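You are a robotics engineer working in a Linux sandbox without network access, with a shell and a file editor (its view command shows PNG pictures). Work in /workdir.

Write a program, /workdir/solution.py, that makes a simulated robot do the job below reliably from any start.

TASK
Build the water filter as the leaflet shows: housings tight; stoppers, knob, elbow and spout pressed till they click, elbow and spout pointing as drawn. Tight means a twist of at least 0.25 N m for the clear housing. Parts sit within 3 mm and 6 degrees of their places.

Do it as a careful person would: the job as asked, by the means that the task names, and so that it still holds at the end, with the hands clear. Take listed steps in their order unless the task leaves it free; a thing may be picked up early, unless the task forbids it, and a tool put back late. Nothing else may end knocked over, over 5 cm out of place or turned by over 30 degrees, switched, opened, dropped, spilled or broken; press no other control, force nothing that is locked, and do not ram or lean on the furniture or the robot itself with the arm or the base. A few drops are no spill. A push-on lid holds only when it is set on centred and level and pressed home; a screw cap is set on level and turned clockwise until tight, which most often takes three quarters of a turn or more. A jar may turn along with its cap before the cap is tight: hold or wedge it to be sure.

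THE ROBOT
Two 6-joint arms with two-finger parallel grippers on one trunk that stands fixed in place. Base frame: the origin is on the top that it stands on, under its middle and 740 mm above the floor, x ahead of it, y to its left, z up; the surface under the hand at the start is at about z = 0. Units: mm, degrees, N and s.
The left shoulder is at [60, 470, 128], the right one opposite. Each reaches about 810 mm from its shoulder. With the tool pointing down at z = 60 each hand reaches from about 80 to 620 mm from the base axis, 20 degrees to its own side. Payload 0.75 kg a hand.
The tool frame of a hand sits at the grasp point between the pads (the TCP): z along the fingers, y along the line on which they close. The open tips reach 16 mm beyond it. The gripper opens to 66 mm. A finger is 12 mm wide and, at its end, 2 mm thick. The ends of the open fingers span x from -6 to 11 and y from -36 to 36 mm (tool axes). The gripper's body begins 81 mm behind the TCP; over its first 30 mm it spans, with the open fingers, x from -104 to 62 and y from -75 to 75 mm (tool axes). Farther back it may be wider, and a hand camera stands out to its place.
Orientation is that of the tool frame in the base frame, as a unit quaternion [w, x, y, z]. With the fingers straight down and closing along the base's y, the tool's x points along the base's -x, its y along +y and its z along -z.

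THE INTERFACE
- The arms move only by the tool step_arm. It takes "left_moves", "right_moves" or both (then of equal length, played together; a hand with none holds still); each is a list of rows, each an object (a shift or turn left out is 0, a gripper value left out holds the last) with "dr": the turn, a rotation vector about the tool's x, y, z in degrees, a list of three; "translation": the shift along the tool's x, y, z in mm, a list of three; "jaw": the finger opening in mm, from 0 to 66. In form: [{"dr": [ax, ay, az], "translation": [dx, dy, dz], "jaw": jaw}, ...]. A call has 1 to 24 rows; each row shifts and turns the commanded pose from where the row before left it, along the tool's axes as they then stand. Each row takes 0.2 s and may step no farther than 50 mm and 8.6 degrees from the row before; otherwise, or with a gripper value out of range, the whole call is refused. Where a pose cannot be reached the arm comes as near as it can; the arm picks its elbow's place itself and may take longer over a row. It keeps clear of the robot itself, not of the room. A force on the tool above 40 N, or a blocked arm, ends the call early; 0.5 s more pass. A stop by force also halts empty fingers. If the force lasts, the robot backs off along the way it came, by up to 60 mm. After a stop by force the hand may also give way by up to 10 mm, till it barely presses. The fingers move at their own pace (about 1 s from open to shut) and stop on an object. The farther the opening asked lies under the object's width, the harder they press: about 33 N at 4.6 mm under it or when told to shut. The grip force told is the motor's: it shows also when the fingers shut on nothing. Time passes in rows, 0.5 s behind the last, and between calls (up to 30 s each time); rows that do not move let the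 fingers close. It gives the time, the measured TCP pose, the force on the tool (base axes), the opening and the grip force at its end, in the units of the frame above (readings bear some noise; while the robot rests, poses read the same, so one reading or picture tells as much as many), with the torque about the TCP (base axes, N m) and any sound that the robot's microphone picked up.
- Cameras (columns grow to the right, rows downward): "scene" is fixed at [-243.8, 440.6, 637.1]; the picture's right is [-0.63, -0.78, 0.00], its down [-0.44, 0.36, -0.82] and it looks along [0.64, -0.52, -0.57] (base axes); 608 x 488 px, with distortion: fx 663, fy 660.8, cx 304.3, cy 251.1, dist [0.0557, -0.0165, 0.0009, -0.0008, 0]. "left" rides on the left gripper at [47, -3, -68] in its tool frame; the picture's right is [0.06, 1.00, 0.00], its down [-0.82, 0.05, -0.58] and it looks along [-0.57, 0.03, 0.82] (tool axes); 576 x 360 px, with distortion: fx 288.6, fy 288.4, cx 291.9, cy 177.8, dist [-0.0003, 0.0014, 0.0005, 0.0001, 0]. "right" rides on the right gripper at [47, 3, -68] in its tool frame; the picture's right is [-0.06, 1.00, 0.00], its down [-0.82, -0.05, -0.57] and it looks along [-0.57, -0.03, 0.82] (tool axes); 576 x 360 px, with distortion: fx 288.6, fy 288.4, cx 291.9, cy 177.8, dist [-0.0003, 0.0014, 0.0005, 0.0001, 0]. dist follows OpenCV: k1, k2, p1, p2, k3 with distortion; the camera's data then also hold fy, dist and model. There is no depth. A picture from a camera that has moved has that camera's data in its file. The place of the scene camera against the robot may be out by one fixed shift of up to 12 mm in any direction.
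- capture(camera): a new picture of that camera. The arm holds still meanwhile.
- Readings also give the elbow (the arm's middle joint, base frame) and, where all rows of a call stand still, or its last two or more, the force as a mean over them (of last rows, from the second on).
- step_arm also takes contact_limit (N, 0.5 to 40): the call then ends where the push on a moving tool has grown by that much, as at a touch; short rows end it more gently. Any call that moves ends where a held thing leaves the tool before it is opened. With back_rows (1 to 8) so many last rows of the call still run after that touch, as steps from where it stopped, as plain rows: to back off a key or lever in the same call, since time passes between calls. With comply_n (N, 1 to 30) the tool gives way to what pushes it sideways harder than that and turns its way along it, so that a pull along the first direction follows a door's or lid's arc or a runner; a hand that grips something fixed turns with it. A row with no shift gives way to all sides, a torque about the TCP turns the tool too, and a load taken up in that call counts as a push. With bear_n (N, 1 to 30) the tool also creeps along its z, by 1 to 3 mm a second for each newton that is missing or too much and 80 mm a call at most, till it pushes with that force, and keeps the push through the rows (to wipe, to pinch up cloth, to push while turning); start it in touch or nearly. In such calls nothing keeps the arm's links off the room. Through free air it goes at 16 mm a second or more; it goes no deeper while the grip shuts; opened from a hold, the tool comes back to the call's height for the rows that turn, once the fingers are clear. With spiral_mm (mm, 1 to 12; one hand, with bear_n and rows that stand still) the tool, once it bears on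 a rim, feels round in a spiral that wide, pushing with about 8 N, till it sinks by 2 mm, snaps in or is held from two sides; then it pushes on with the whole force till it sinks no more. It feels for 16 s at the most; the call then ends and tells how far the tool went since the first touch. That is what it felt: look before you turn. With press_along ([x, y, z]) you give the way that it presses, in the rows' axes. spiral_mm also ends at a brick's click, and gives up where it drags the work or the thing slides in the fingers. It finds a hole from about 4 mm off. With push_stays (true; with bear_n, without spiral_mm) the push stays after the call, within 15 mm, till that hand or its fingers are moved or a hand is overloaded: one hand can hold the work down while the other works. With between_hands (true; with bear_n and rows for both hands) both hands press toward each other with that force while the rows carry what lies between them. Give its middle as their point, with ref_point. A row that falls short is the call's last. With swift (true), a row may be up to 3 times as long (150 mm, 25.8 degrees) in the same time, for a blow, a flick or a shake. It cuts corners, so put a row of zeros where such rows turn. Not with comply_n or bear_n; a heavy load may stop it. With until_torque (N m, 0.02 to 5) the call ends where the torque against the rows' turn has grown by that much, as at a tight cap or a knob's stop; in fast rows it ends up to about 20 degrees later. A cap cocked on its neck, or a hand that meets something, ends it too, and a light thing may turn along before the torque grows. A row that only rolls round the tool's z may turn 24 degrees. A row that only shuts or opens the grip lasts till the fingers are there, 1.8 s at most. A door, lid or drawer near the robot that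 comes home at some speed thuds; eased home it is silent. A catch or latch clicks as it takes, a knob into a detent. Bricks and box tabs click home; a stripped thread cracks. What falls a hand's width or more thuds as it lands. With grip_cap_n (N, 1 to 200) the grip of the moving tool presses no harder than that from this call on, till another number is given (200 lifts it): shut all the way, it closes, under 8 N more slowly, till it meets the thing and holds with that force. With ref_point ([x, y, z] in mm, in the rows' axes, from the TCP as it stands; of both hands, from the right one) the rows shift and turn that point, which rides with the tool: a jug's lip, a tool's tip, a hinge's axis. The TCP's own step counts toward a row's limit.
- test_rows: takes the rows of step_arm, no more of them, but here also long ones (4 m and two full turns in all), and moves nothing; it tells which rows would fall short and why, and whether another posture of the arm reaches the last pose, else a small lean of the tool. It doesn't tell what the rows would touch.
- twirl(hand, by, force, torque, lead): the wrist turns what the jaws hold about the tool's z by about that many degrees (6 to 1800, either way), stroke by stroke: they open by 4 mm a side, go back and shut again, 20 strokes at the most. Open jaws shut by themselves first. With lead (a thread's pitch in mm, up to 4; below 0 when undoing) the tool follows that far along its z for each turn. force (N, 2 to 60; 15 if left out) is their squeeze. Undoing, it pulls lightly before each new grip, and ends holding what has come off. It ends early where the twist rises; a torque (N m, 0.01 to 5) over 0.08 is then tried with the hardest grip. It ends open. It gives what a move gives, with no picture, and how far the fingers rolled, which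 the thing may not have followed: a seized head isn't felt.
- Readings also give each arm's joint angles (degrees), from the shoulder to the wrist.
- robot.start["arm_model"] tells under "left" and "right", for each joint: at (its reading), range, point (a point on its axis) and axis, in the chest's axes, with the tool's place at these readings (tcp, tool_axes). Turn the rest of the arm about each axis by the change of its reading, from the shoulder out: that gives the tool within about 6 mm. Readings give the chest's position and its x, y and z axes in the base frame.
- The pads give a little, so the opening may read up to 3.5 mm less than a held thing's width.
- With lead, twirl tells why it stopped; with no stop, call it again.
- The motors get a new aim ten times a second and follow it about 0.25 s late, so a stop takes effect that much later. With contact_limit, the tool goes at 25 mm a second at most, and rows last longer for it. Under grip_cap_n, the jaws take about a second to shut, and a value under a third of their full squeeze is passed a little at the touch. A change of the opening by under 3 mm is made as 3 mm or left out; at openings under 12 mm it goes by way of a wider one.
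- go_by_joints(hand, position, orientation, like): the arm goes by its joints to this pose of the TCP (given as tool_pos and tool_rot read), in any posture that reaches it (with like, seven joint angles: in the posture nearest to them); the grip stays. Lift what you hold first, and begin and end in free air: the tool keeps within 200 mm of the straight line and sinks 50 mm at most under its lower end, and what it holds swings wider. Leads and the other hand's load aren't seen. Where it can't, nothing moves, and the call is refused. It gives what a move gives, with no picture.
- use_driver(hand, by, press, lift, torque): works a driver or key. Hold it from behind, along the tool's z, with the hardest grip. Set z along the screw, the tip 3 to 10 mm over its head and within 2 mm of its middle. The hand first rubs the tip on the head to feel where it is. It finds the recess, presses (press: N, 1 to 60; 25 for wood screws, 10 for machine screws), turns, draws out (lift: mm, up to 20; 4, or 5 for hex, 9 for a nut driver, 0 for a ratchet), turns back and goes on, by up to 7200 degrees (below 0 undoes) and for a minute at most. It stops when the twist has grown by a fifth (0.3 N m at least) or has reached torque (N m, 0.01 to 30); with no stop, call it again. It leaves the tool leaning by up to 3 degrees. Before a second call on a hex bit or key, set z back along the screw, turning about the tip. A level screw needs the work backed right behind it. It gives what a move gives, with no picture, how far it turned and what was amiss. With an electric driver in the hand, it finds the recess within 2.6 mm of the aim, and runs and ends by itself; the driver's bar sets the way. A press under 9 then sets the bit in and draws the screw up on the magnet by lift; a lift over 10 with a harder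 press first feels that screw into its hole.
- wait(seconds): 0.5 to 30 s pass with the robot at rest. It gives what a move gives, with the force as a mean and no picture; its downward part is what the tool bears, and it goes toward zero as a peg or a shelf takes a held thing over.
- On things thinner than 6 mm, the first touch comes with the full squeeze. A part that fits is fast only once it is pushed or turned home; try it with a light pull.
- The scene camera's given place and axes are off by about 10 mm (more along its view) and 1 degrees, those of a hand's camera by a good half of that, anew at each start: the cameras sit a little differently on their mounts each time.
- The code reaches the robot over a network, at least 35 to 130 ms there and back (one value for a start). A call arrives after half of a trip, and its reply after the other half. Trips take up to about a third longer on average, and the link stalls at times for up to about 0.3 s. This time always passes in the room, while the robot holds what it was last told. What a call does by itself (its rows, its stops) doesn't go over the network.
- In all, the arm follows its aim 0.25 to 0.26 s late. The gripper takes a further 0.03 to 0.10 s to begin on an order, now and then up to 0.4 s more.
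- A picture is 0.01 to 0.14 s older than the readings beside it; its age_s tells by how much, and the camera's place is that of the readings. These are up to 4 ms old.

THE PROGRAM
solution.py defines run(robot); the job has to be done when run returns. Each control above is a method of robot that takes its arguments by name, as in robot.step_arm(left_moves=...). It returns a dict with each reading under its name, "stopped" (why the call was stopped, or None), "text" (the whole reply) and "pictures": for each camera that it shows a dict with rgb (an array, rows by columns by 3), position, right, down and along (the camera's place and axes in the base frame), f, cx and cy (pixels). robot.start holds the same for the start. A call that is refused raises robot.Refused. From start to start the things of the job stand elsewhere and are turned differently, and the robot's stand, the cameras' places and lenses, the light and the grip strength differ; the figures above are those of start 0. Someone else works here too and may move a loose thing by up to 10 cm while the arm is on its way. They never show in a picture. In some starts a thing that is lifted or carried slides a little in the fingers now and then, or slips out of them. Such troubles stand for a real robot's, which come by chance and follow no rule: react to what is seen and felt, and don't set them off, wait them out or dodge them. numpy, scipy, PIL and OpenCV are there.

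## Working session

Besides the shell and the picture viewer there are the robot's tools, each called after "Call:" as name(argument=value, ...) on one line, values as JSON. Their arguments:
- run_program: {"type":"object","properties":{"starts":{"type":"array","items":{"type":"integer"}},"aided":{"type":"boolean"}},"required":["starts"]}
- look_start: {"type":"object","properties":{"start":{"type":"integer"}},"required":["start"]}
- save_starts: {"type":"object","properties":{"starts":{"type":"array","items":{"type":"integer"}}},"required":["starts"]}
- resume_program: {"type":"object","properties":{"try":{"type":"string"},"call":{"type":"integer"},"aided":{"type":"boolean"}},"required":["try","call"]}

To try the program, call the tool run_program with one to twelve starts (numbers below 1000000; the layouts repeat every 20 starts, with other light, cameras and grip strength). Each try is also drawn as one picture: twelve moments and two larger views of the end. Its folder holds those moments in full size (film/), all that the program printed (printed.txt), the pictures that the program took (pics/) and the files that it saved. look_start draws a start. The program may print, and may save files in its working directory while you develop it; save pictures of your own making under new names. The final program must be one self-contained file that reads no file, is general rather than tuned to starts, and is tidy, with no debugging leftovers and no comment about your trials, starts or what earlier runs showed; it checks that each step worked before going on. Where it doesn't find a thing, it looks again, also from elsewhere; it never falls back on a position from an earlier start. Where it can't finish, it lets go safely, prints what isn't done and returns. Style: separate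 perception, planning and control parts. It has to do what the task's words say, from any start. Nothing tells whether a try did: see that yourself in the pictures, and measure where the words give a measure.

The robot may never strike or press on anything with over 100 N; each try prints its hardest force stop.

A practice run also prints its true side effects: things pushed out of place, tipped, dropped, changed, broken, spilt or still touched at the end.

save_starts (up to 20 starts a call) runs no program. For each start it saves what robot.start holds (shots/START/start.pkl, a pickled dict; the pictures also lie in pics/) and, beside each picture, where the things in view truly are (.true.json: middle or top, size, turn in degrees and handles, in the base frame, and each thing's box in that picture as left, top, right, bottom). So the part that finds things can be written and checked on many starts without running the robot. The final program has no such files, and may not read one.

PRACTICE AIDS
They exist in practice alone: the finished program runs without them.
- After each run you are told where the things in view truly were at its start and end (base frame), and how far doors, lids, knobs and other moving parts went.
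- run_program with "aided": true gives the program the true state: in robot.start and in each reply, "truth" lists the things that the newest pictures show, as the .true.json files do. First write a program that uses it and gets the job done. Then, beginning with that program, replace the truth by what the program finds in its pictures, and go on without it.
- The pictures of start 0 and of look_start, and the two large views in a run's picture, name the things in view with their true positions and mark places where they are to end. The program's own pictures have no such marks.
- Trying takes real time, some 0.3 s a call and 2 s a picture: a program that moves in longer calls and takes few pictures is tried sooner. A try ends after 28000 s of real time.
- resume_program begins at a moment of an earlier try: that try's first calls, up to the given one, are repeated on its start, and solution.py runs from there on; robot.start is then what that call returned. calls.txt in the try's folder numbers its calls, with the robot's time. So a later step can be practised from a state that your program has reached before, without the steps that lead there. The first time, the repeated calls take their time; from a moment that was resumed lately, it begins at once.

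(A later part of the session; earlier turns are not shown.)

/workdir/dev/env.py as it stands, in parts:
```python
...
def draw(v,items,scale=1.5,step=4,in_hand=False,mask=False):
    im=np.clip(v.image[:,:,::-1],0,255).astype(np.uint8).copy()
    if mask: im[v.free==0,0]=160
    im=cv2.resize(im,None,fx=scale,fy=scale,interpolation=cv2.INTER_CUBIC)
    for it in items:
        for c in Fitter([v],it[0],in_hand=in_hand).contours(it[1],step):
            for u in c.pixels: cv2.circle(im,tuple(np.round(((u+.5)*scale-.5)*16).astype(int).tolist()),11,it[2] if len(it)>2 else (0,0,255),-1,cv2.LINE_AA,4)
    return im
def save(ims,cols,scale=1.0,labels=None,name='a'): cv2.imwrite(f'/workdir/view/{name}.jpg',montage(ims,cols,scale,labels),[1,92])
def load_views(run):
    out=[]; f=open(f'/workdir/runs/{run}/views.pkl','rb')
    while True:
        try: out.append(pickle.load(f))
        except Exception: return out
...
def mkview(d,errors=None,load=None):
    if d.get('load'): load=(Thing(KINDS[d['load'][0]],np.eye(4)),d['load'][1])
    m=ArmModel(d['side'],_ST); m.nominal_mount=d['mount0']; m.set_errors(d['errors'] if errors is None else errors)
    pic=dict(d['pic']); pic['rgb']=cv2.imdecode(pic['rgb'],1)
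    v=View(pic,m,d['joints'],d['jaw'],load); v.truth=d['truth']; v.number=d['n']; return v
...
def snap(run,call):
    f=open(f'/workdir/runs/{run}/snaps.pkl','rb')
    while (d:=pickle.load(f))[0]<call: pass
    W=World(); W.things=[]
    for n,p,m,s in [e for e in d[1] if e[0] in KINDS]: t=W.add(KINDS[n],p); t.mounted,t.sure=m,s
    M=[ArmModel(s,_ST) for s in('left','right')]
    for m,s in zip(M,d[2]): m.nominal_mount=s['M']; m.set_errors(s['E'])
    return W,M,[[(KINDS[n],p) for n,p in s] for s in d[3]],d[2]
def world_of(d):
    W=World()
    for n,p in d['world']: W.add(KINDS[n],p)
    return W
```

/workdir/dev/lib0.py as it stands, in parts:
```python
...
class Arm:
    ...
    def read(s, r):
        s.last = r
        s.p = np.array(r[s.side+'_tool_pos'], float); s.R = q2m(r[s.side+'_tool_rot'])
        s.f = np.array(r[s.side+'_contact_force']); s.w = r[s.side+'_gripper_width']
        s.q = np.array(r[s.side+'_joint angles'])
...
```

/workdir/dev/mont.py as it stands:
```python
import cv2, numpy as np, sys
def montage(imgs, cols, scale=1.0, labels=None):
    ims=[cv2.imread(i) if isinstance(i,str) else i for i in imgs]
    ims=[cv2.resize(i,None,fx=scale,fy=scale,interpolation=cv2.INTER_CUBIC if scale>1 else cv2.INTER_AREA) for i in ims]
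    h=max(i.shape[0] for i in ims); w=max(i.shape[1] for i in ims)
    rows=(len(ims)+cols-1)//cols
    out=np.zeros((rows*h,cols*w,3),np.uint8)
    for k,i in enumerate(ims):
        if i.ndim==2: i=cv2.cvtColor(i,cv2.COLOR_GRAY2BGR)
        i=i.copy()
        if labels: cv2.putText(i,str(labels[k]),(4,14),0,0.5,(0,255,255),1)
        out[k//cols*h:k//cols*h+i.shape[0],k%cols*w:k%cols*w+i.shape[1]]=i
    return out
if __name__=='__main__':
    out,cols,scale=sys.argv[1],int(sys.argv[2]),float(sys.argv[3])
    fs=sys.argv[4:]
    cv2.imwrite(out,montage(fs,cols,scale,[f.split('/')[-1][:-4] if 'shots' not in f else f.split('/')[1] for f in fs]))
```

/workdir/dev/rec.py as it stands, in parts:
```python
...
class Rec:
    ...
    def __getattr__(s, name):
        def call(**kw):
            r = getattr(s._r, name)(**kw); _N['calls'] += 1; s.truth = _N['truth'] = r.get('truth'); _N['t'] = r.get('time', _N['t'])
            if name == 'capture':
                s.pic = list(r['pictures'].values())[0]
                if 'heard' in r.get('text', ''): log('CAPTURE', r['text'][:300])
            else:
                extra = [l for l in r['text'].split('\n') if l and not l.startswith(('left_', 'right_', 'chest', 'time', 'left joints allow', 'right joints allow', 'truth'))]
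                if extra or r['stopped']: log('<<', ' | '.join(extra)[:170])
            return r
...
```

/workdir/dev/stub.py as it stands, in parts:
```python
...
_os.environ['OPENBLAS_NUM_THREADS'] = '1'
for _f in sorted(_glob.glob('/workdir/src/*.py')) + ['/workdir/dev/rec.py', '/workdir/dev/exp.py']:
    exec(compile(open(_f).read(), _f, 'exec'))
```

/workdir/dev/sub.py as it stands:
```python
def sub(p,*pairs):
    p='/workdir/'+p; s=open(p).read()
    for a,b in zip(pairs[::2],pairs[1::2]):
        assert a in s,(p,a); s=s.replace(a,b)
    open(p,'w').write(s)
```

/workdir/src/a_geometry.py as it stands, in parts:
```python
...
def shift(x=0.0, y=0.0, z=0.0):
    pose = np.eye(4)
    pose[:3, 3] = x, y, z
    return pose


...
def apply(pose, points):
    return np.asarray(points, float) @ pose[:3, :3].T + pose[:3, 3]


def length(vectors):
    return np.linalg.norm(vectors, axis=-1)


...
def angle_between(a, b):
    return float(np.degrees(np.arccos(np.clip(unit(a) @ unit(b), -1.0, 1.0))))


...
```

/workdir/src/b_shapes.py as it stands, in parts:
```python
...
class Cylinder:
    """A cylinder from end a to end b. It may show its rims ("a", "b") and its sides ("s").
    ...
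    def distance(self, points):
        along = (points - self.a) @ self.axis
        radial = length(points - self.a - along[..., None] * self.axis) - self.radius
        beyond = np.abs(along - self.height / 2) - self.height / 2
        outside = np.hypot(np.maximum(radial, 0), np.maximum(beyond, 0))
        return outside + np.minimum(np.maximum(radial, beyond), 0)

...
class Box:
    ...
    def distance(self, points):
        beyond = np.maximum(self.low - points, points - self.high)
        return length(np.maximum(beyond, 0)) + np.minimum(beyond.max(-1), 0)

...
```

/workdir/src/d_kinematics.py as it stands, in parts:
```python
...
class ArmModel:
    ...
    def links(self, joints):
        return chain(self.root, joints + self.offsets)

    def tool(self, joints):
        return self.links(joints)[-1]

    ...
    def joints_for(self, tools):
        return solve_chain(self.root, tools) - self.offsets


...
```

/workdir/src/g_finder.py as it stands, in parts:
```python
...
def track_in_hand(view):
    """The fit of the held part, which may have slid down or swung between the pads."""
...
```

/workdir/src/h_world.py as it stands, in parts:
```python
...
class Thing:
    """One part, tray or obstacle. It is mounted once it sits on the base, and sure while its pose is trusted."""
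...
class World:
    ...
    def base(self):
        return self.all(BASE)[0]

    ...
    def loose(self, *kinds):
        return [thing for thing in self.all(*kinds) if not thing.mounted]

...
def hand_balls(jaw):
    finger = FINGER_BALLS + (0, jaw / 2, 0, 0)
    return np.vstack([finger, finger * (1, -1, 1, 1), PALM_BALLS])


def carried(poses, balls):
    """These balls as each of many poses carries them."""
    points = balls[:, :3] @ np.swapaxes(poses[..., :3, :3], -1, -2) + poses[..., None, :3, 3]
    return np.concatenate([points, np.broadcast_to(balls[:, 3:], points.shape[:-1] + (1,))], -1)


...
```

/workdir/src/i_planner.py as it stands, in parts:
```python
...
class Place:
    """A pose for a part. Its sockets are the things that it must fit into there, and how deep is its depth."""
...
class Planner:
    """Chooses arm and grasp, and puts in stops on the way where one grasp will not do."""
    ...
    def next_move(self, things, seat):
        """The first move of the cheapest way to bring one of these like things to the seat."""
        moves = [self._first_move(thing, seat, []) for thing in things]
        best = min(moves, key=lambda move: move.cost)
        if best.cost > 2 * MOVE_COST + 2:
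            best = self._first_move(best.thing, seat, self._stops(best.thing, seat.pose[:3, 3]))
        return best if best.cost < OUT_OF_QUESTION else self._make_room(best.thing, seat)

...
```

```bash
cd /workdir && awk '/^\[57[3-9]\]/{f=1} f' runs/032_start32/log.txt | grep -v "inhand\|socket\|bear\|FAILURE Stopped" | cut -c1-200 | sed -e 's/hand out of reach, approached as far as the arm can//' | awk 'NR<16 || (NR>44 && NR<80)'
```

```text
[574] SCREWED 1103.38
[574] MOVE drip catcher [ 290.1 -450.5   14. ] y-1 t0 right w46 lean-10 cost9.3 -> [266.9  -3.1  35. ] d0.0,8.0 992s
[579]   track v59 q0.24 n380 [-1.  -9.8 -0.8] [ 4.4 -0.   1.1]
[579] FAILURE Lost('the drip catcher is not where it was') ['_bring', 'take', '_grip']
[588]   find v62 r200.0 drip catcher ['1.18  [ 328.5 -414.3   14.1] y-0 t0', '0.63  [ 307.6 -414.2   14.2] y-0 t0']
[599]   find v65 r30 drip catcher ['1.18  [ 329.1 -414.3   14. ] y-0 t0']
[599] EXAMINE True drip catcher [ 329.1 -414.3   14. ] y-0 t0 TRUE [ 333. -414.   14.] y180.0 t0
[599] MOVE drip catcher [ 329.1 -414.3   14. ] y-0 t0 right w46 lean-30 cost17.0 -> [ 135. -245.    0.] d0.0,0.0 1034s
[604]   track v66 q1.22 n301 [-0.5 -0.3 -0.2] [ 0.1  0.1 -0.3]
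[607] << right : row 1 (row 1: the arm would meet the robot's body; short by 5.0 mm and 0.0 degrees)
[607] MOVE drip catcher [ 328.6 -414.6   13.8] y-1 t0 right w46 lean-30 cost17.0 -> [ 135. -245.    0.] d0.0,0.0 1062s
[609]   track v67 q1.28 n305 [-0.  -0.5 -0.5] [-0.   0.1  0.4]
[611] << right : row 2 (row 2: the arm would meet the robot's body; short by 6.0 mm and 0.0 degrees)
[611] MOVE drip catcher [ 328.6 -415.1   13.3] y-0 t0 right w46 lean-30 cost17.0 -> [ 135. -245.    0.] d0.0,0.0 1080s
[613]   track v68 q1.25 n303 [ 0.1  0.4 -0. ] [ 0.  -0.  -0.1]
[724] MOVE drip catcher [ 328.8 -414.7   13.4] y-0 t0 right w46 lean-30 cost17.0 -> [ 135. -245.    0.] d0.0,0.0 1280s
[729]   track v83 q1.26 n292 [-0.2  0.6 -0.2] [-0.  -0.  -0.1]
[731] << right : row 1 (row 1: the arm would meet the robot's body; short by 6.0 mm and 0.0 degrees)
[731] MOVE drip catcher [ 328.6 -414.    13.3] y-0 t0 right w46 lean-30 cost17.0 -> [ 135. -245.    0.] d0.0,0.0 1305s
[733]   track v84 q1.29 n307 [ 0.2 -0.3  0.2] [ 0.  -0.1  0.2]
[736] << right : row 2 (row 2: the arm would meet the robot's body; short by 6.0 mm and 0.0 degrees)
[736] MOVE drip catcher [ 328.8 -414.3   13.4] y-0 t0 right w46 lean-30 cost17.0 -> [ 135. -245.    0.] d0.0,0.0 1324s
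[738]   track v85 q1.24 n303 [-0.2  0.1 -0.4] [ 0.   0.1 -0.1]
[740] << right : row 2 (row 2: the arm would meet the robot's body; short by 5.0 mm and 0.0 degrees)
[740] MOVE drip catcher [ 328.6 -414.2   13. ] y-0 t0 right w46 lean-30 cost17.0 -> [ 135. -245.    0.] d0.0,0.0 1343s
[742]   track v86 q1.23 n301 [-0.   0.1 -0.2] [-0.  0.  0.]
[744] << right : row 1 (row 1: the arm would meet the robot's body; short by 7.0 mm and 0.0 degrees)
[744] MOVE drip catcher [ 328.5 -414.1   12.8] y-0 t0 right w46 lean-30 cost17.0 -> [ 135. -245.    0.] d0.0,0.0 1361s
[746]   track v87 q1.29 n307 [0.5 0.1 0.6] [ 0.  -0.2 -0.1]
[748] << right : row 1 (row 1: the arm would meet the robot's body; short by 5.0 mm and 0.0 degrees)
[748] MOVE drip catcher [ 329.  -414.    13.4] y-0 t0 right w46 lean-30 cost17.0 -> [ 135. -245.    0.] d0.0,0.0 1379s
[750]   track v88 q1.27 n307 [-0.8 -0.2 -0.7] [-0.   0.2  0.1]
[752] << right : row 2 (row 2: the arm would meet the robot's body; short by 5.0 mm and 0.0 degrees)
[752] MOVE drip catcher [ 328.2 -414.1   12.7] y-0 t0 right w46 lean-30 cost16.9 -> [ 135. -245.    0.] d0.0,0.0 1398s
[754]   track v89 q1.24 n303 [ 0.7 -0.1  0.4] [-0.  -0.2 -0.1]
[756] << right : row 2 (row 2: the arm would meet the robot's body; short by 5.0 mm and 0.0 degrees)
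[756] MOVE drip catcher [ 328.9 -414.2   13.2] y-0 t0 right w46 lean-30 cost17.0 -> [ 135. -245.    0.] d0.0,0.0 1416s
[758]   track v90 q1.25 n303 [-0.2  0.1  0. ] [-0.   0.   0.1]
[760] << right : row 1 (row 1: the arm would meet the robot's body; short by 5.0 mm and 0.0 degrees)
[760] MOVE drip catcher [ 328.7 -414.1   13.2] y-0 t0 right w46 lean-30 cost17.0 -> [ 135. -245.    0.] d0.0,0.0 1433s
[762]   track v91 q1.25 n303 [-0.   0.   0.1] [ 0.  -0.  -0.1]
[763] << right : row 1 (row 1: the arm would meet the robot's body; short by 4.0 mm and 0.0 degrees)
[763] MOVE drip catcher [ 328.7 -414.1   13.3] y-0 t0 right w46 lean-30 cost17.0 -> [ 135. -245.    0.] d0.0,0.0 1450s
[765]   track v92 q1.27 n307 [-0.1 -0.2  0. ] [-0.1  0.   0. ]
[769] << right : row 1 (row 1: the arm would meet the robot's body; short by 3.0 mm and 0.0 degrees)
[769] MOVE drip catcher [ 328.5 -414.2   13.4] y-0 t0 right w46 lean-30 cost17.0 -> [ 135. -245.    0.] d0.0,0.0 1470s
[771]   track v93 q1.26 n307 [0.1 0.2 0. ] [ 0.   0.1 -0. ]
[775]   grip jaw 44.9 33.3 off [1.6 0.1 0.3] TRUE [ 334. -412.   14.] y180.0 t0
[786]   lower ok [ 0.4  0.6 -0.7] f [ 0.4  1.9 12.5]
[790]   track v95 q1.14 n307 [ 0.4  0.7 -0.7] [0.1 0.1 0. ]
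```

```bash
cd /workdir && awk '/MOVE spout/{f=1} f' runs/032_start27/log.txt | cut -c1-130 | tail -42; echo;  awk '/MOVE spout/{f=1} f' runs/032_start34/log.txt | cut -c1-130
```

```text
[882] << stops so far: 1, the hardest at 40 N
[883] << stops so far: 1, the hardest at 40 N
[884]   track v91 q1.22 n281 [ 0.3 -0.4  0.4] [-0.4 -0.2 -0.4]
[885] << stops so far: 1, the hardest at 40 N
[886] << stops so far: 1, the hardest at 40 N
[887] << stops so far: 1, the hardest at 40 N
[888] << stops so far: 1, the hardest at 40 N
[889] << stops so far: 1, the hardest at 40 N
[890] << stops so far: 1, the hardest at 40 N
[890]   grip jaw 8.3 33.5 off [-1.4 -0.  -0.5] TRUE [ 360. -445.   80.] y-90.0 t3
[891] << stops so far: 1, the hardest at 40 N
[892] << stops so far: 1, the hardest at 40 N
[893] << stops so far: 1, the hardest at 40 N
[894] << stops so far: 1, the hardest at 40 N
[895]   inhand v92 q1.32 n262 [ 0.3  0.7 -0.8] [ 0.9 -0.4  0.3]
[895]   socket 0.73 n82 [ 0.4 -0.8  0.3] [-0.  -0.   0.1]
[896] << stops so far: 1, the hardest at 40 N
[897] << stops so far: 1, the hardest at 40 N
[898] << stops so far: 1, the hardest at 40 N
[899] << stops so far: 1, the hardest at 40 N
[900] << stops so far: 1, the hardest at 40 N
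[901] << stops so far: 1, the hardest at 40 N
[902] << stops so far: 1, the hardest at 40 N
[903] << stops so far: 1, the hardest at 40 N
[904] << stops so far: 1, the hardest at 40 N
[905] << stops so far: 1, the hardest at 40 N
[906] << stops so far: 1, the hardest at 40 N
[907] << stops so far: 1, the hardest at 40 N
[908] << stops so far: 1, the hardest at 40 N
[909] << stops so far: 1, the hardest at 40 N
[909]   bear 7.0 [ 159.1 -114.7   36.5] f [ 0.7  3.  11.2]
[909]   lower ok [-0.3 -0.1  2. ] f [ 0.7  3.  11.2]
[910] << heard: snap | stops so far: 1, the hardest at 40 N
[910]   bear 12.0 [ 158.9 -115.    35.5] f [ 2.8  8.  16.4]
[911] << stops so far: 1, the hardest at 40 N
[912] << stops so far: 1, the hardest at 40 N
[913] << stops so far: 1, the hardest at 40 N
[914]   track v93 q1.27 n306 [-0.2 -0.8  0.1] [-0.1  0.2  0.6]
[914]   put spout [194.5 -92.1 108.5] y-147 t0 sure 
[915] << stops so far: 1, the hardest at 40 N
[916] << stops so far: 1, the hardest at 40 N
[916] END 1452s cpu 214s views 94

[741] MOVE spout [ 415.1 -545.9   78.9] y-90 t4 right w9 lean0 cost12.6 -> [385.9 -79.2  34.3] d16.0,16.0 1234s
[746]   track v84 q1.33 n338 [-1.1  0.2  0.1] [0.2 0.3 0.7]
[751]   grip jaw 8.2 32.6 off [-0.7  0.1  1.4] 
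[755]   inhand v85 q1.26 n239 [-0.3  0.3  0.3] [ 0.2  0.4 -0.8]
[755]   socket 0.53 n70 [2.1 0.5 0.1] [-0.  0. -0.]
[765]   bear 7.0 [386.4 -78.   54.1] f [ 2.6  4.1 12.5]
[766]   inhand v86 q1.46 n238 [-0.4  0.3 -0. ] [ 0.2  0.3 -0.4]
[766]   lower BLOCKED [ 0.1  1.4 19.8] f [ 2.6  4.1 12.5]
[768]   inhand v87 q1.45 n242 [0.4 0.5 0. ] [ 0.4 -0.3  0.6]
[768]   socket 0.84 n56 [ 3.2 -0.5 -0. ] [ 0.  -0.  -0.9]
[782]   bear 7.0 [389.2 -78.6  36.5] f [ 6.9  8.7 13.5]
[782]   lower ok [0.2 1.1 2.2] f [ 6.9  8.7 13.5]
[786]   track v88 q1.02 n346 [2.2 2.7 0.3] [ 0.5 -0.4  1.2]
[786]   put spout [ 389.7 -121.7  108.2] y91 t0 UNSURE 
[794]   find v91 r30 spout ['1.02  [ 391.8 -124.6  107.4] y93 t2']
[794] EXAMINE True spout [ 391.8 -124.6  107.4] y93 t2 
[798]   track v92 q1.37 n251 [-0.6  1.7 -0.3] [-0.1  0.2  1.1]
[807]   grip jaw 8.2 33.2 off [ 2.7  0.1 -1.2] 
[808]   bear 12.0 [388.7 -78.3  34. ] f [  7.9 -11.8  14.7]
[809] << heard: snap
[809]   bear 17.0 [388.1 -77.8  32.8] f [ 10.8 -16.9  20.3]
[813]   track v93 q1.25 n265 [-1.2  4.1 -0.1] [-0.2 -0.2  0. ]
[813]   put spout [ 392.4 -122.7  107.3] y94 t2 UNSURE 
[813] POKE True
[820]   find v96 r30 spout ['1.19  [ 390.7 -119.5  108.6] y93 t1']
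[820] EXAMINE True spout [ 390.7 -119.5  108.6] y93 t1 
[821] END 1362s cpu 205s views 97
```

```bash
cd /workdir && python - <<'E'
exec(open('/workdir/dev/sub.py').read())
sub('dev/rec.py',"'right joints allow', 'truth'))","'right joints allow', 'truth', 'stops so far'))")
E
awk '/MOVE elbow/{f=1} /MOVE spout/{exit} f' runs/032_start27/log.txt | grep -v "<< stops so far: 1, the hardest at 40 N$" | cut -c1-150; grep -B12 -A3 POKE runs/032_start38/log.txt | cut -c1-150
```

```text
[727] MOVE elbow [ 347.5 -310.2   12.2] y99 t90 right w36 lean0 cost33.5 -> [288.   45.9   9. ] d12.0,0.0 1154s
[731]   track v75 q0.91 n275 [-0.1  0.2  0.5] [-0.1 -0.1 -0.3]
[735]   grip jaw 36.3 32.9 off [ 0.4 -0.   0.9] TRUE [ 348. -310.   12.] y103.0 t90
[740]   inhand v76 q1.07 n353 [0.7 1.4 0.3] [ 0.6 -1.1  4.2]
[750]   bear 7.0 [288.7  45.8   9.5] f [ -5.8 -13.3   7.7]
[750]   lower ok [ 0.7 -0.1  0.5] f [ -5.8 -13.3   7.7]
[754]   track v77 q1.00 n272 [ 0.4  1.  -2.7] [-7.4  3.6 -0.3]
[754]   put elbow [270.  55.   9.] y-90 t90 UNSURE TRUE [274.  57.   8.] y-90.0 t90
[763]   find v80 r30 elbow ['0.82  [271.5  59.1   9. ] y-90 t90']
[763] EXAMINE True elbow [271.5  59.1   9. ] y-90 t90 TRUE [274.  57.   8.] y-90.0 t90
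[763] MOVE elbow [271.5  59.1   9. ] y-90 t90 right w35 lean60 cost25.0 -> [ 342.2 -330.3    3.7] d0.0,16.0 1225s
[767]   track v81 q0.88 n184 [-0.8 -1.8  0. ] [-0.1 -0.1  0.8]
[775]   grip jaw 33.7 33.3 off [ 0.1 -0.1  0.7] TRUE [274.  56.   8.] y-90.0 t90
[781]   inhand v82 q0.78 n221 [ 0.9 -0.6 -0.3] [-0.1 -0.7  2.3]
[781]   socket 0.37 n143 [ 0.3 -0.5  0.8] [-0.1 -0.   0.1]
[795]   bear 7.0 [ 342.5 -329.9    5.3] f [-1.1 -0.1 10.6]
[795]   lower ok [0.4 0.5 1.6] f [-1.1 -0.1 10.6]
[799]   track v83 q0.85 n205 [0.6 0.8 1.7] [ 0.2 -0.2  0.2]
[799]   put elbow [ 338.2 -337.5   23.3] y61 t0 sure TRUE [ 339. -337.   24.] y61.0 t0
[799] MOVE elbow [ 338.2 -337.5   23.3] y61 t0 right w18 lean-30 cost12.6 -> [357.9  13.4  32.5] d12.0,12.0 1292s
[803]   track v84 q1.29 n169 [-0.6  0.3 -0.1] [0.1 0.1 1. ]
[809]   grip jaw 16.5 32.5 off [-1.   0.1 -0.5] TRUE [ 339. -337.   24.] y61.0 t0
[814]   inhand v85 q0.94 n152 [-0.2 -0.2 -0.4] [-0.3  0.5 -0.2]
[814]   socket 0.87 n167 [-0.1 -0.2  0.4] [-0. -0.  0.]
[824]   bear 7.0 [355.7  12.3  34.5] f [-1.5 -5.9  6.5]
[824]   lower ok [-2.1 -1.   1.7] f [-1.5 -5.9  6.5]
[825]   bear 12.0 [355.7  12.4  33.8] f [5.3 4.2 7.9]
[826]   bear 17.0 [355.6  12.4  33.9] f [ 5.5  9.3 13.9]
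[827]   bear 22.0 [355.6  12.2  33.9] f [ 5.9  5.3 15.8]
[828]   bear 26.0 [354.8  11.8  33.2] f [ 8.8 14.4 19.7]
[829]   bear 30.0 [354.7  11.7  33.1] f [10.4 15.4 22. ]
[830]   bear 33.0 [354.1  11.2  32.6] f [ 7.8 10.5 23.2]
[831]   bear 36.0 [352.   10.4  29.9] f [ 9.8 16.  26.3]
[832]   bear 38.0 [349.6   9.3  25.7] f [ 9.5 15.  28. ]
[833]   bear 38.0 [349.    9.4  24.4] f [ 7.7 13.5 30.7]
[837]   track v86 q1.03 n169 [-0.7 -1.1  1. ] [-0.2  0.3 -1.4]
[837]   put elbow [364.9  16.9  51.8] y-149 t0 sure TRUE [368.  16.  53.] y-149.0 t0
[843]   track v87 q1.28 n127 [0.5 1.5 0.2] [-0.1 -0.  -0.3]
[851]   grip jaw 0.0 25.4 off [0.3 0.1 1.5] TRUE [368.  16.  53.] y-149.0 t0
[852]   bear 12.0 [356.2  17.1  32.9] f [-2.8  4.5 12.1]
[853]   bear 17.0 [356.3  17.   32.6] f [ 2.1 -2.7 18.3]
[854]   bear 22.0 [356.2  17.   32.5] f [  8.  -11.7  26. ]
[855]   bear 26.0 [356.3  16.9  32.4] f [ 1.4 -2.2 26.1]
[856]   bear 30.0 [356.3  16.9  32.4] f [  6.1 -11.   31.5]
[857]   bear 33.0 [356.5  17.1  32.4] f [ 0.8 -0.5 27.3]
[858]   bear 36.0 [356.4  17.1  32.3] f [-0.7  0.9 30.9]
[859] << stops so far: 1, the hardest at 40 N | stopped in row 2 (left hand): the force on the tool passed its limit at 40 N (the readings are from af
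[860]   bear 38.0 [355.5  17.8  32.3] f [-3.1  5.3 30.6]
[861]   bear 38.0 [355.5  17.8  32.2] f [-3.6  3.8 32.9]
[865]   track v88 q1.18 n86 [ 1.2 -0.4  0.5] [-0.2  0.3  0.2]
[865]   put elbow [366.7  18.1  52.4] y-149 t1 sure TRUE [369.  16.  53.] y-149.0 t4
[865] POKE False
[867]   track v89 q1.21 n120 [-0.7  0.6 -0.1] [-0.1  0.3  0. ]
[873]   grip jaw 0.0 0.0 off [-0.6 -0.1 -0.5] TRUE [368.  16.  53.] y-147.0 t0
[874]   bear 12.0 [358.9  17.5  31.1] f [-0.7  1.3 12.5]
[875]   bear 17.0 [359.3  18.3  30.5] f [-2.7  3.2 17.6]
[876] << heard: snap | stops so far: 1, the hardest at 40 N
[876]   bear 22.0 [359.2  16.6  30. ] f [ 1.8 -2.9 21.7]
[880]   track v90 q1.13 n114 [-0.8 -0.2 -0.6] [ 0.  -0.2  1. ]
[880]   put elbow [365.2  18.7  51.7] y-148 t1 sure TRUE [368.  16.  52.] y-147.0 t0
[880] POKE True
[377]   bear 26.0 [ 402.7 -134.   129. ] f [ 6.1  3.8 26.5]
[378]   bear 30.0 [ 402.7 -134.2  128.8] f [11.4  8.1 34.4]
[382]   track v59 q0.90 n72 [ 0.3  0.8 -0.3] [-0. -0. -0.]
[382]   put stopper [ 405.4 -130.5  140.2] y72 t0 sure TRUE [ 401. -131.  141.] y-141.0 t0
[386]   track v60 q0.90 n71 [-0.   0.2  0.4] [-0. -0. -0.]
[390]   grip jaw 0.0 23.3 off [-0.   0.   0.5] TRUE [ 401. -131.  141.] y-141.0 t0
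[391]   bear 12.0 [ 405.1 -131.3  129.8] f [-2.7 -3.4 10.9]
[392]   bear 17.0 [ 406.2 -131.1  129.6] f [ 5.8  6.1 22.7]
[393] << heard: snap
[393]   bear 22.0 [ 405.4 -130.8  128.9] f [ 5.1  5.1 27. ]
[397]   track v61 q1.00 n75 [ 0.2 -0.1  0.4] [-0.   0.1 -0. ]
[397]   put stopper [ 405.6 -130.3  141. ] y87 t0 sure TRUE [ 401. -131.  140.] y-141.0 t0
[397] POKE True
[397] MOVE stopper [354.6 313.8  13. ] y180 t0 left w23.5 lean0 cost14.9 -> [195.  -5.   0.] d0.0,0.0 658s
[400]   track v62 q0.99 n84 [-0.   0.2  0.3] [-0.  0. -0.]
[408]   grip jaw 22.4 33.4 off [ 0.1 -0.  -0. ] TRUE [352. 312.  13.] y-90.0 t0
```

```bash
cd /workdir && cat > /tmp/t.py <<'E'
exec(open('/workdir/dev/env.py').read())
W,M,steps,A=snap('032_start32',599); P=Planner(W,M)
t=W.loose(CATCHER)[0]; seat=Place(W.base.pose@steps[4][0][1]@CATCHER.slant,[W.base])
m=P.next_move([t],seat); model=M[m.side=='right']
for back in (30,5,0):
    T=m.start@m.hold.tool@shift(z=-back); q=model.joints_for(T); print(back,q, T[:3,3], model.offsets)
L=model.links(q); hb=carried(L[5],hand_balls(58))
print('wrist',L[4][:3,3],'elbow',L[2][:3,3])
for name,(a,b) in dict(base=(model.root[:3,3]*(1,1,0),model.root[:3,3]),upper=(model.root[:3,3],apply(L[1],(0,0,300))),fore=(L[2][:3,3],L[4][:3,3])).items():
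    d=Cylinder(a,b,.1).distance(hb[:,:3])-hb[:,3]; print(name,d.min(),hand_balls(58)[d.argmin()])
E
python /tmp/t.py
```

```text
30 [  20.55  -23.88  155.47  -27.16   21.41 -133.74] [ 306.95 -414.13   53.57] [ 0.46 -0.13  0.2  -1.38  1.25 -0.85]
5 [  18.99  -16.28  155.49  -37.88   14.45 -123.59] [ 319.43 -414.22   31.91] [ 0.46 -0.13  0.2  -1.38  1.25 -0.85]
0 [  18.7   -14.73  155.41  -41.17   13.22 -120.42] [ 321.93 -414.23   27.58] [ 0.46 -0.13  0.2  -1.38  1.25 -0.85]
wrist [ 222.19 -413.58  200.59] elbow [  42.99 -476.48  432.82]
base 112.37948936394471 [ -91.    6. -113.   23.]
upper 120.46470378584448 [ -91.    6. -113.   23.]
fore -37.32398558847311 [   0.    0. -195.   42.]
```

```bash
cd /workdir && awk '/MOVE housing/{f++} f==1' runs/032_start24/log.txt | cut -c1-150 | head -30; awk '/MOVE spout/{f=1} f' runs/032_start24/log.txt | cut -c1-130; ls -la runs/032_start24/
```

```text
[340] MOVE housing [ 441.  -533.8   71.9] y-180 t0 right w48.5 lean-10 cost6.6 -> [350.2 -57.1  46. ] d0.0,104.0 566s
[344]   track v48 q1.36 n278 [ 0.4 -0.2 -2.2] [-0.1  0.3 -0. ]
[349]   grip jaw 49.9 27.9 off [ 0.2 -0.1  1.8] TRUE [ 446. -534.   72.] y-90.0 t0
[353]   inhand v49 q1.03 n373 [-0.1  0.7 -2.1] [ 0.4 -0.   0. ]
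[353]   socket 0.97 n17 [-0.4  0.7  0.1] [ 0.  0. -0.]
[364]   bear 7.0 [349.3 -58.3 139.6] f [-2.1 -2.  10.6]
[365]   inhand v50 q0.99 n347 [-0.4 -1.   0.1] [-0.8  0.3  0. ]
[365]   lower BLOCKED [-0.8 -2.9 93.6] f [-2.1 -2.  10.6]
[367]   inhand v51 q1.05 n345 [-0.3 -0.9  0. ] [-0.4  0.1  0. ]
[367]   socket 0.92 n13 [ 0.2 -0.  -0. ] [-0. -0. -0.]
[380]   bear 7.0 [348.5 -58.5 139.3] f [ 0.1  0.5 12. ]
[381]   inhand v52 q0.97 n281 [-0.1 -0.4  0.1] [-0.5  0.1 -0. ]
[381]   lower BLOCKED [-1.3 -2.5 93.4] f [ 0.1  0.5 12. ]
[383]   inhand v53 q0.99 n274 [-0.1 -0.6  0. ] [-0.3  0.1 -0. ]
[383]   socket 0.98 n7 [ 0.1 -0.  -0. ] [-0. -0. -0.]
[393]   bear 7.0 [350.1 -58.6 139.4] f [-5.7 -7.6  5.5]
[394]   inhand v54 q1.00 n277 [ 0.5  1.4 -0. ] [ 0.6 -0.2  0. ]
[394]   lower BLOCKED [-1.7 -0.9 93.4] f [-5.7 -7.6  5.5]
[396]   inhand v55 q0.99 n280 [ 0.5  0.7 -0. ] [ 0.3 -0.2 -0. ]
[396]   socket 0.00 n0 [-0.  0.  0.] [0. 0. 0.]
[413]   bear 7.0 [349.  -57.5  47. ] f [ 5.7  7.5 11.5]
[413]   lower ok [ 1.8 -1.1  1. ] f [ 5.7  7.5 11.5]
[417]   track v56 q1.17 n238 [-0.7 -0.8 -1. ] [-0.2 -0.1  0. ]
[417]   put housing [349. -57. 113.] y79 t0 sure TRUE [351. -56. 114.] y-136.0 t0
[421]   socket 0.77 n499 [ 0.2 -0.5  0.7] [-0.   0.1  0.2]
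[455] << stopped in row 5 (right hand): the torque grew by the amount asked; the commanded pose is now the measured one
[458]   windup 1100 True [-25, 20, 49]
[458]   stroke right 330.0 lean 0 free [10  8 11  5  7  6  6  8  5  7  8  2  7  7]
[460] SCREWED 1099.71
[800] MOVE spout [ 355.3 -493.3   78.1] y-90 t3 right w9 lean10 cost6.4 -> [ 185.2 -213.9   34.3] d20.0,16.0 1330s
[805]   track v91 q1.21 n197 [ 0.4 -0.8  0.6] [-0.6  0.3 -0.4]
[813]   grip jaw 8.5 28.0 off [ 0.2  0.3 -0.5] 
[818]   inhand v92 q1.05 n270 [-1.7  1.4 -9.1] [ 1.2  1.6 -0.1]
[818]   socket 0.89 n198 [-0.  -0.1  0.2] [-0. -0. -0.]
[832]   bear 7.0 [ 185.7 -214.1   36.4] f [2.1 4.3 9.7]
[832]   lower ok [ 0.5 -0.1  2. ] f [2.1 4.3 9.7]
[833]   bear 12.0 [ 185.4 -214.5   36.3] f [-0.3  0.5 11.3]
[834]   bear 17.0 [ 185.3 -214.7   36.4] f [ 1.   0.7 14.5]
[835] << heard: snap
[835]   bear 22.0 [ 185.  -214.9   35.4] f [ 4.5  8.6 17. ]
[839]   track v93 q1.13 n286 [ 0.8 -0.4 -0. ] [-0.1 -0.1  0.9]
[839]   put spout [ 203.8 -176.2  108.3] y-115 t0 sure 
[841] END 1390s cpu 208s views 94
total 28040
drwxr-xr-x  2 agent agent     4096 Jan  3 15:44 .
drwxr-xr-x 56 agent agent     4096 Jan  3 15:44 ..
-rw-r--r--  1 agent agent    17660 Jan  1  1970 calls.txt
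-rw-r--r--  1 agent agent  1198977 Jan  1  1970 film.png
-rw-r--r--  1 agent agent    16310 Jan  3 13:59 log.txt
-rw-r--r--  1 agent agent        0 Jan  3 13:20 printed.txt
-rw-r--r--  1 agent agent   129581 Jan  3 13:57 snaps.pkl
-rw-r--r--  1 agent agent      221 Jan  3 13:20 solution.py
-rw-r--r--  1 agent agent 27329684 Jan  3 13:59 views.pkl
```

```bash
cd /workdir && cat > /tmp/t.py <<'E'
exec(open('/workdir/dev/env.py').read())
D=load_views('032_start24'); ims=[]
for n in (49,50,54,55):
    d=D[n]; v=mkview(d); W=world_of(d)
    ims.append(draw(v,[(t.kind.solids,t.pose,(0,255,0)) for t in W.all(*CARTRIDGES,STOPPER)]+[(HOUSING.solids,v.tool@d['load'][1])],1.2,5,True))
    print(n,[(u['name'][:8],u['centre'],u['tilt']) for u in d['truth'] if length(np.array(u['centre'][:2])-(351,-56))<15], (v.tool@d['load'][1])[:3,3], [t.pose[:3,3] for t in W.all(STOPPER,SEDIMENT) if length(t.pose[:2,3]-(351,-56))<15])
save(ims,2)
E
python /tmp/t.py
```

```text
49 [('sediment', [351.0, -57.0, 94.0], 0), ('seal rin', [352.0, -58.0, 35.0], 0), ('green st', [351.0, -57.0, 140.0], 0), ('clear ho', [351.0, -52.0, 230.0], 3)] [349.68 -55.84 164.84] [array([349.49, -56.81,  50.01]), array([349.83, -57.54, 132.29])]
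50 [('sediment', [351.0, -59.0, 95.0], 3), ('seal rin', [352.0, -58.0, 35.0], 0), ('green st', [350.0, -61.0, 141.0], 3), ('clear ho', [352.0, -56.0, 207.0], 2)] [349.33 -58.3  139.57] [array([349.09, -56.07,  50.01]), array([349.44, -56.8 , 132.29])]
54 [('sediment', [351.0, -58.0, 95.0], 3), ('seal rin', [352.0, -58.0, 35.0], 0), ('green st', [349.0, -60.0, 141.0], 3), ('clear ho', [353.0, -56.0, 207.0], 1)] [350.14 -58.65 139.44] [array([349.09, -56.07,  50.01]), array([349.44, -56.8 , 132.29])]
55 [('sediment', [352.0, -56.0, 94.0], 0), ('seal rin', [352.0, -58.0, 35.0], 0), ('green st', [352.0, -56.0, 140.0], 0), ('clear ho', [353.0, -56.0, 230.0], 1)] [351.03 -57.34 162.48] [array([349.09, -56.07,  50.01]), array([349.44, -56.8 , 132.29])]
```

View /workdir/view/a.jpg

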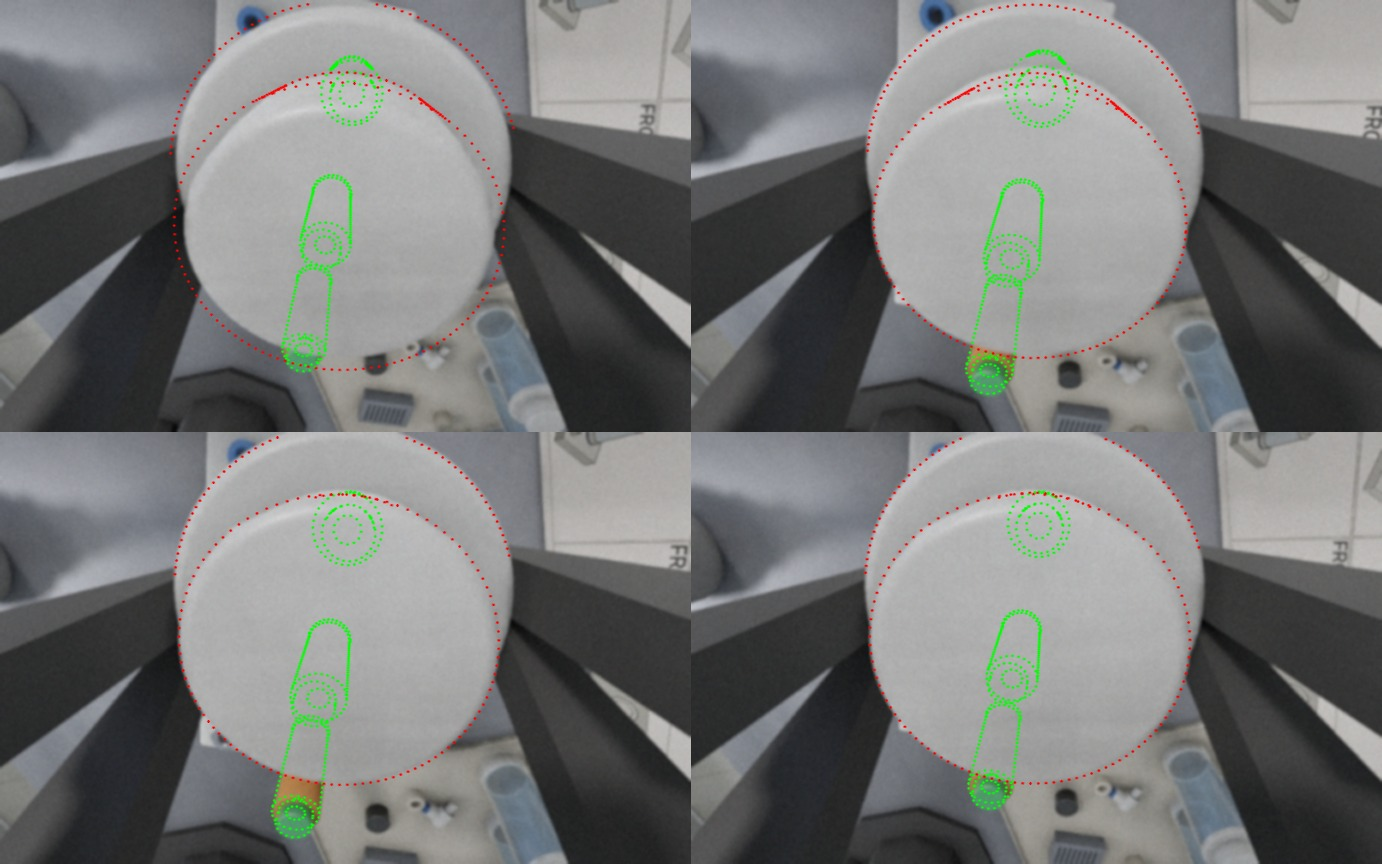

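```bash
cd /workdir && ls -la runs/03[12]*/views.pkl | awk '{print $9}' | tr '\n' ' '; cat > /tmp/t.py <<'E'
exec(open('/workdir/dev/env.py').read())
for run in sorted(glob.glob('/workdir/runs/03[12]*/views.pkl')):
    run=run.split('/')[-2]; D=load_views(run); last=None
    for d in D:
        if d['load'] and d['load'][0]=='housing' and d['truth']:
            v=mkview(d); W=world_of(d); P=v.tool@d['load'][1]; f=track_in_hand(v)
            th=max([u for u in d['truth'] if 'housing' in u['name']],key=lambda u:u['centre'][2])
            offs=[np.array(u['centre'])-min([t.middle for t in W.all(*CARTRIDGES)],key=lambda m:length(m-u['centre'])) for u in d['truth'] if 'cartridge' in u['name']]
            off=np.mean(offs,0) if offs else np.zeros(3)
            c=lambda P: Thing(HOUSING,P).middle
            print(run[4:],d['n'],'true-prior',np.round(th['centre']-off-c(P),1),'true-fit',np.round(th['centre']-off-c(f.pose),1),'tilt true',th['tilt'],'prior %.1f fit %.1f'%(angle_between(P[:3,2],UP),angle_between(f.pose[:3,2],UP)),'lean %.0f'%angle_between(-v.tool[:3,2],UP), 'toolx',np.round(v.tool[:2,0],1))
E
python /tmp/t.py
```

```text
runs/031_start13/views.pkl runs/031_start17/views.pkl runs/031_start2/views.pkl runs/031_start5/views.pkl runs/031_start9/views.pkl runs/032_start22/views.pkl runs/032_start24/views.pkl runs/032_start27/views.pkl runs/032_start32/views.pkl runs/032_start34/views.pkl runs/032_start35/views.pkl runs/032_start38/views.pkl start13 51 true-prior [0.3 0.3 0.8] true-fit [-0.1  0.5  0.3] tilt true 1 prior 0.6 fit 1.0 lean 10 toolx [-0.9 -0.4]
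start13 61 true-prior [9.2 3.1 0.5] true-fit [8.8 2.9 0.2] tilt true 1 prior 0.3 fit 0.7 lean 11 toolx [-0.9 -0.4]
start13 68 true-prior [ 116.8 -212.    25.5] true-fit [ 117.  -211.6   25.5] tilt true 0 prior 0.8 fit 1.1 lean 10 toolx [-0.2 -1. ]
start13 71 true-prior [-39.  -65.5 -94.9] true-fit [-34.5 -65.  -79.4] tilt true 37 prior 1.8 fit 16.6 lean 2 toolx [-1.  -0.2]
start17 51 true-prior [-1.2  2.2  0.2] true-fit [-0.7  1.2  0.4] tilt true 2 prior 1.4 fit 1.1 lean 11 toolx [-0.2 -1. ]
start17 61 true-prior [-1.7 13.8  1.2] true-fit [-1.9 13.8  0.7] tilt true 1 prior 0.8 fit 0.9 lean 10 toolx [0.7 0.7]
start17 68 true-prior [-109.9  146.6   19.1] true-fit [-109.8  147.1   19. ] tilt true 0 prior 1.0 fit 1.0 lean 9 toolx [-0.5 -0.9]
start17 74 true-prior [  9.5   0.4 -69.7] true-fit [ 20.4  -4.6 -65.7] tilt true 26 prior 3.9 fit 24.3 lean 18 toolx [-0.6  0.7]
start2 59 true-prior [-0.4  2.1  2.1] true-fit [-1.1  1.7  1. ] tilt true 1 prior 1.3 fit 1.4 lean 1 toolx [1.  0.3]
start2 69 true-prior [53.  29.8 27.1] true-fit [53.4 29.2 26.4] tilt true 1 prior 0.6 fit 0.8 lean 1 toolx [1.  0.3]
start2 76 true-prior [ 86.9 139.2  47.1] true-fit [ 87.3 139.2  48.7] tilt true 0 prior 0.5 fit 0.7 lean 0 toolx [ 0. -1.]
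start5 51 true-prior [0.9 1.7 1.3] true-fit [0.8 1.3 0.1] tilt true 2 prior 1.3 fit 1.0 lean 1 toolx [-0.1  1. ]
start9 55 true-prior [0.8 1.8 1.1] true-fit [0.5 2.2 0.5] tilt true 1 prior 0.8 fit 0.9 lean 11 toolx [-0.8 -0.6]
start9 59 true-prior [0.2 2.8 2. ] true-fit [-0.   2.3  0.7] tilt true 1 prior 0.6 fit 0.9 lean 0 toolx [-0.1  1. ]
start9 63 true-prior [-0.4  2.4  0.6] true-fit [-0.2  1.9  0.1] tilt true 1 prior 0.9 fit 0.6 lean 1 toolx [-0.1  1. ]
start9 73 true-prior [  76.3 -158.5   -2.3] true-fit [  76.4 -157.5    0.5] tilt true 0 prior 2.3 fit 0.9 lean 2 toolx [-0.5  0.9]
start9 74 true-prior [  87.5 -167.2   15.2] true-fit [  86.  -166.6    0.4] tilt true 0 prior 1.8 fit 1.7 lean 3 toolx [-1.  -0.3]
start9 75 true-prior [  84.9 -167.7    2.6] true-fit [  85.  -167.4   -0. ] tilt true 0 prior 3.8 fit 0.4 lean 8 toolx [-0.7 -0.7]
start9 76 true-prior [  86.8 -157.7   28.9] true-fit [  85.  -159.1   28.6] tilt true 0 prior 0.1 fit 1.6 lean 8 toolx [-0.7 -0.7]
start9 77 true-prior [  86.9 -155.9   28.7] true-fit [  86.3 -156.2   14.4] tilt true 0 prior 0.4 fit 0.5 lean 6 toolx [-0.7 -0.7]
start22 51 true-prior [2.5 0.  2. ] true-fit [2.1 0.1 1.2] tilt true 1 prior 1.6 fit 1.9 lean 2 toolx [1.  0.3]
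start22 55 true-prior [ 1.1 -0.7  1.5] true-fit [ 1.5 -0.8  0.6] tilt true 0 prior 0.5 fit 0.5 lean 11 toolx [0.8 0.5]
start22 59 true-prior [-1.  -1.3  0.7] true-fit [-0.7 -1.2 -0.2] tilt true 0 prior 0.4 fit 1.2 lean 30 toolx [-0.6 -0.6]
start24 49 true-prior [-0.   3.6 -2. ] true-fit [0.1 3.4 0.1] tilt true 3 prior 1.0 fit 0.8 lean 10 toolx [0.2 1. ]
start24 50 true-prior [-0.3  4.  -0.1] true-fit [-0.3  4.1 -0.2] tilt true 2 prior 0.2 fit 1.0 lean 10 toolx [0.2 1. ]
start24 51 true-prior [-0.1  3.6  0.8] true-fit [0.  4.  0.8] tilt true 1 prior 1.2 fit 1.6 lean 9 toolx [0.2 1. ]
start24 52 true-prior [-0.3  4.   0.2] true-fit [-0.4  3.9  0.1] tilt true 1 prior 0.3 fit 0.7 lean 11 toolx [0.2 1. ]
start24 53 true-prior [-0.9  2.6  1.1] true-fit [-0.8  2.8  1. ] tilt true 1 prior 1.1 fit 1.4 lean 10 toolx [0.2 1. ]
start24 54 true-prior [-0.1  3.8  0.1] true-fit [-0.4  3.1  0.1] tilt true 1 prior 0.4 fit 0.3 lean 12 toolx [0.2 1. ]
start24 55 true-prior [-1.   2.4  0.4] true-fit [-1.2  2.1  0.4] tilt true 1 prior 0.2 fit 0.6 lean 11 toolx [0.2 1. ]
start24 59 true-prior [-0.7  0.1 -6.6] true-fit [-0.4  0.5  0.4] tilt true 1 prior 0.6 fit 0.3 lean 0 toolx [0.9 0.3]
start24 63 true-prior [ 1.7  1.6 -0.3] true-fit [1.5 1.1 0.4] tilt true 1 prior 0.7 fit 0.5 lean 0 toolx [-0.1  1. ]
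start27 55 true-prior [0.9 1.1 1.1] true-fit [0.9 0.1 0.1] tilt true 1 prior 0.9 fit 0.4 lean 19 toolx [-0.4 -0.8]
start27 59 true-prior [-0.2  1.3  0.9] true-fit [-0.3  1.  -0. ] tilt true 1 prior 0.6 fit 0.4 lean 1 toolx [-0.  1.]
start27 63 true-prior [-1.3  2.8 -0.2] true-fit [-1.2  2.6 -0.2] tilt true 1 prior 0.4 fit 0.8 lean 0 toolx [-0.3  1. ]
start32 48 true-prior [ 1.9  0.5 -0.6] true-fit [ 1.6  0.6 -1. ] tilt true 1 prior 0.6 fit 0.9 lean 10 toolx [-0.6 -0.8]
start32 52 true-prior [ 0.4 -0.3  0.3] true-fit [ 0.6 -0.3  0.6] tilt true 1 prior 0.8 fit 1.0 lean 1 toolx [1.  0.1]
start32 56 true-prior [ 1.4 -0.1  0.5] true-fit [1.3 0.3 0.5] tilt true 1 prior 0.9 fit 1.6 lean 1 toolx [0.8 0.6]
start34 48 true-prior [0.1 0.1 0.5] true-fit [-0.2  0.3 -0.2] tilt true 1 prior 0.5 fit 0.8 lean 0 toolx [-0.9 -0.5]
start34 62 true-prior [1.3 0.1 1.7] true-fit [2.5 1.4 0.4] tilt true 2 prior 0.6 fit 2.4 lean 1 toolx [-0.5 -0.9]
start34 66 true-prior [ 1.5  1.3 -7.5] true-fit [1.8 0.3 0.4] tilt true 0 prior 0.7 fit 0.7 lean 1 toolx [-0.  1.]
start35 48 true-prior [0.1 2.  0.1] true-fit [-0.1  1.9 -0.5] tilt true 1 prior 0.5 fit 0.9 lean 11 toolx [-0.7 -0.7]
start35 52 true-prior [-0.9  2.1  0.7] true-fit [-0.9  1.9  0.1] tilt true 2 prior 0.6 fit 1.5 lean 1 toolx [-0.  1.]
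start35 56 true-prior [-0.2  0.8  0.4] true-fit [-0.2  0.9  0.4] tilt true 2 prior 1.0 fit 1.6 lean 1 toolx [ 0. -1.]
start38 69 true-prior [ 1.1  0.6 -1. ] true-fit [ 1.1 -0.3 -0.2] tilt true 2 prior 0.9 fit 1.3 lean 21 toolx [-0.5 -0.8]
start38 73 true-prior [0.9 0.7 1. ] true-fit [ 1.7  1.5 -0.1] tilt true 0 prior 0.3 fit 0.7 lean 10 toolx [0.3 0.9]
start38 77 true-prior [ 1.7 -0.6 -0.2] true-fit [ 1.   0.1 -0.6] tilt true 2 prior 0.7 fit 1.8 lean 1 toolx [-0.2  1. ]
```

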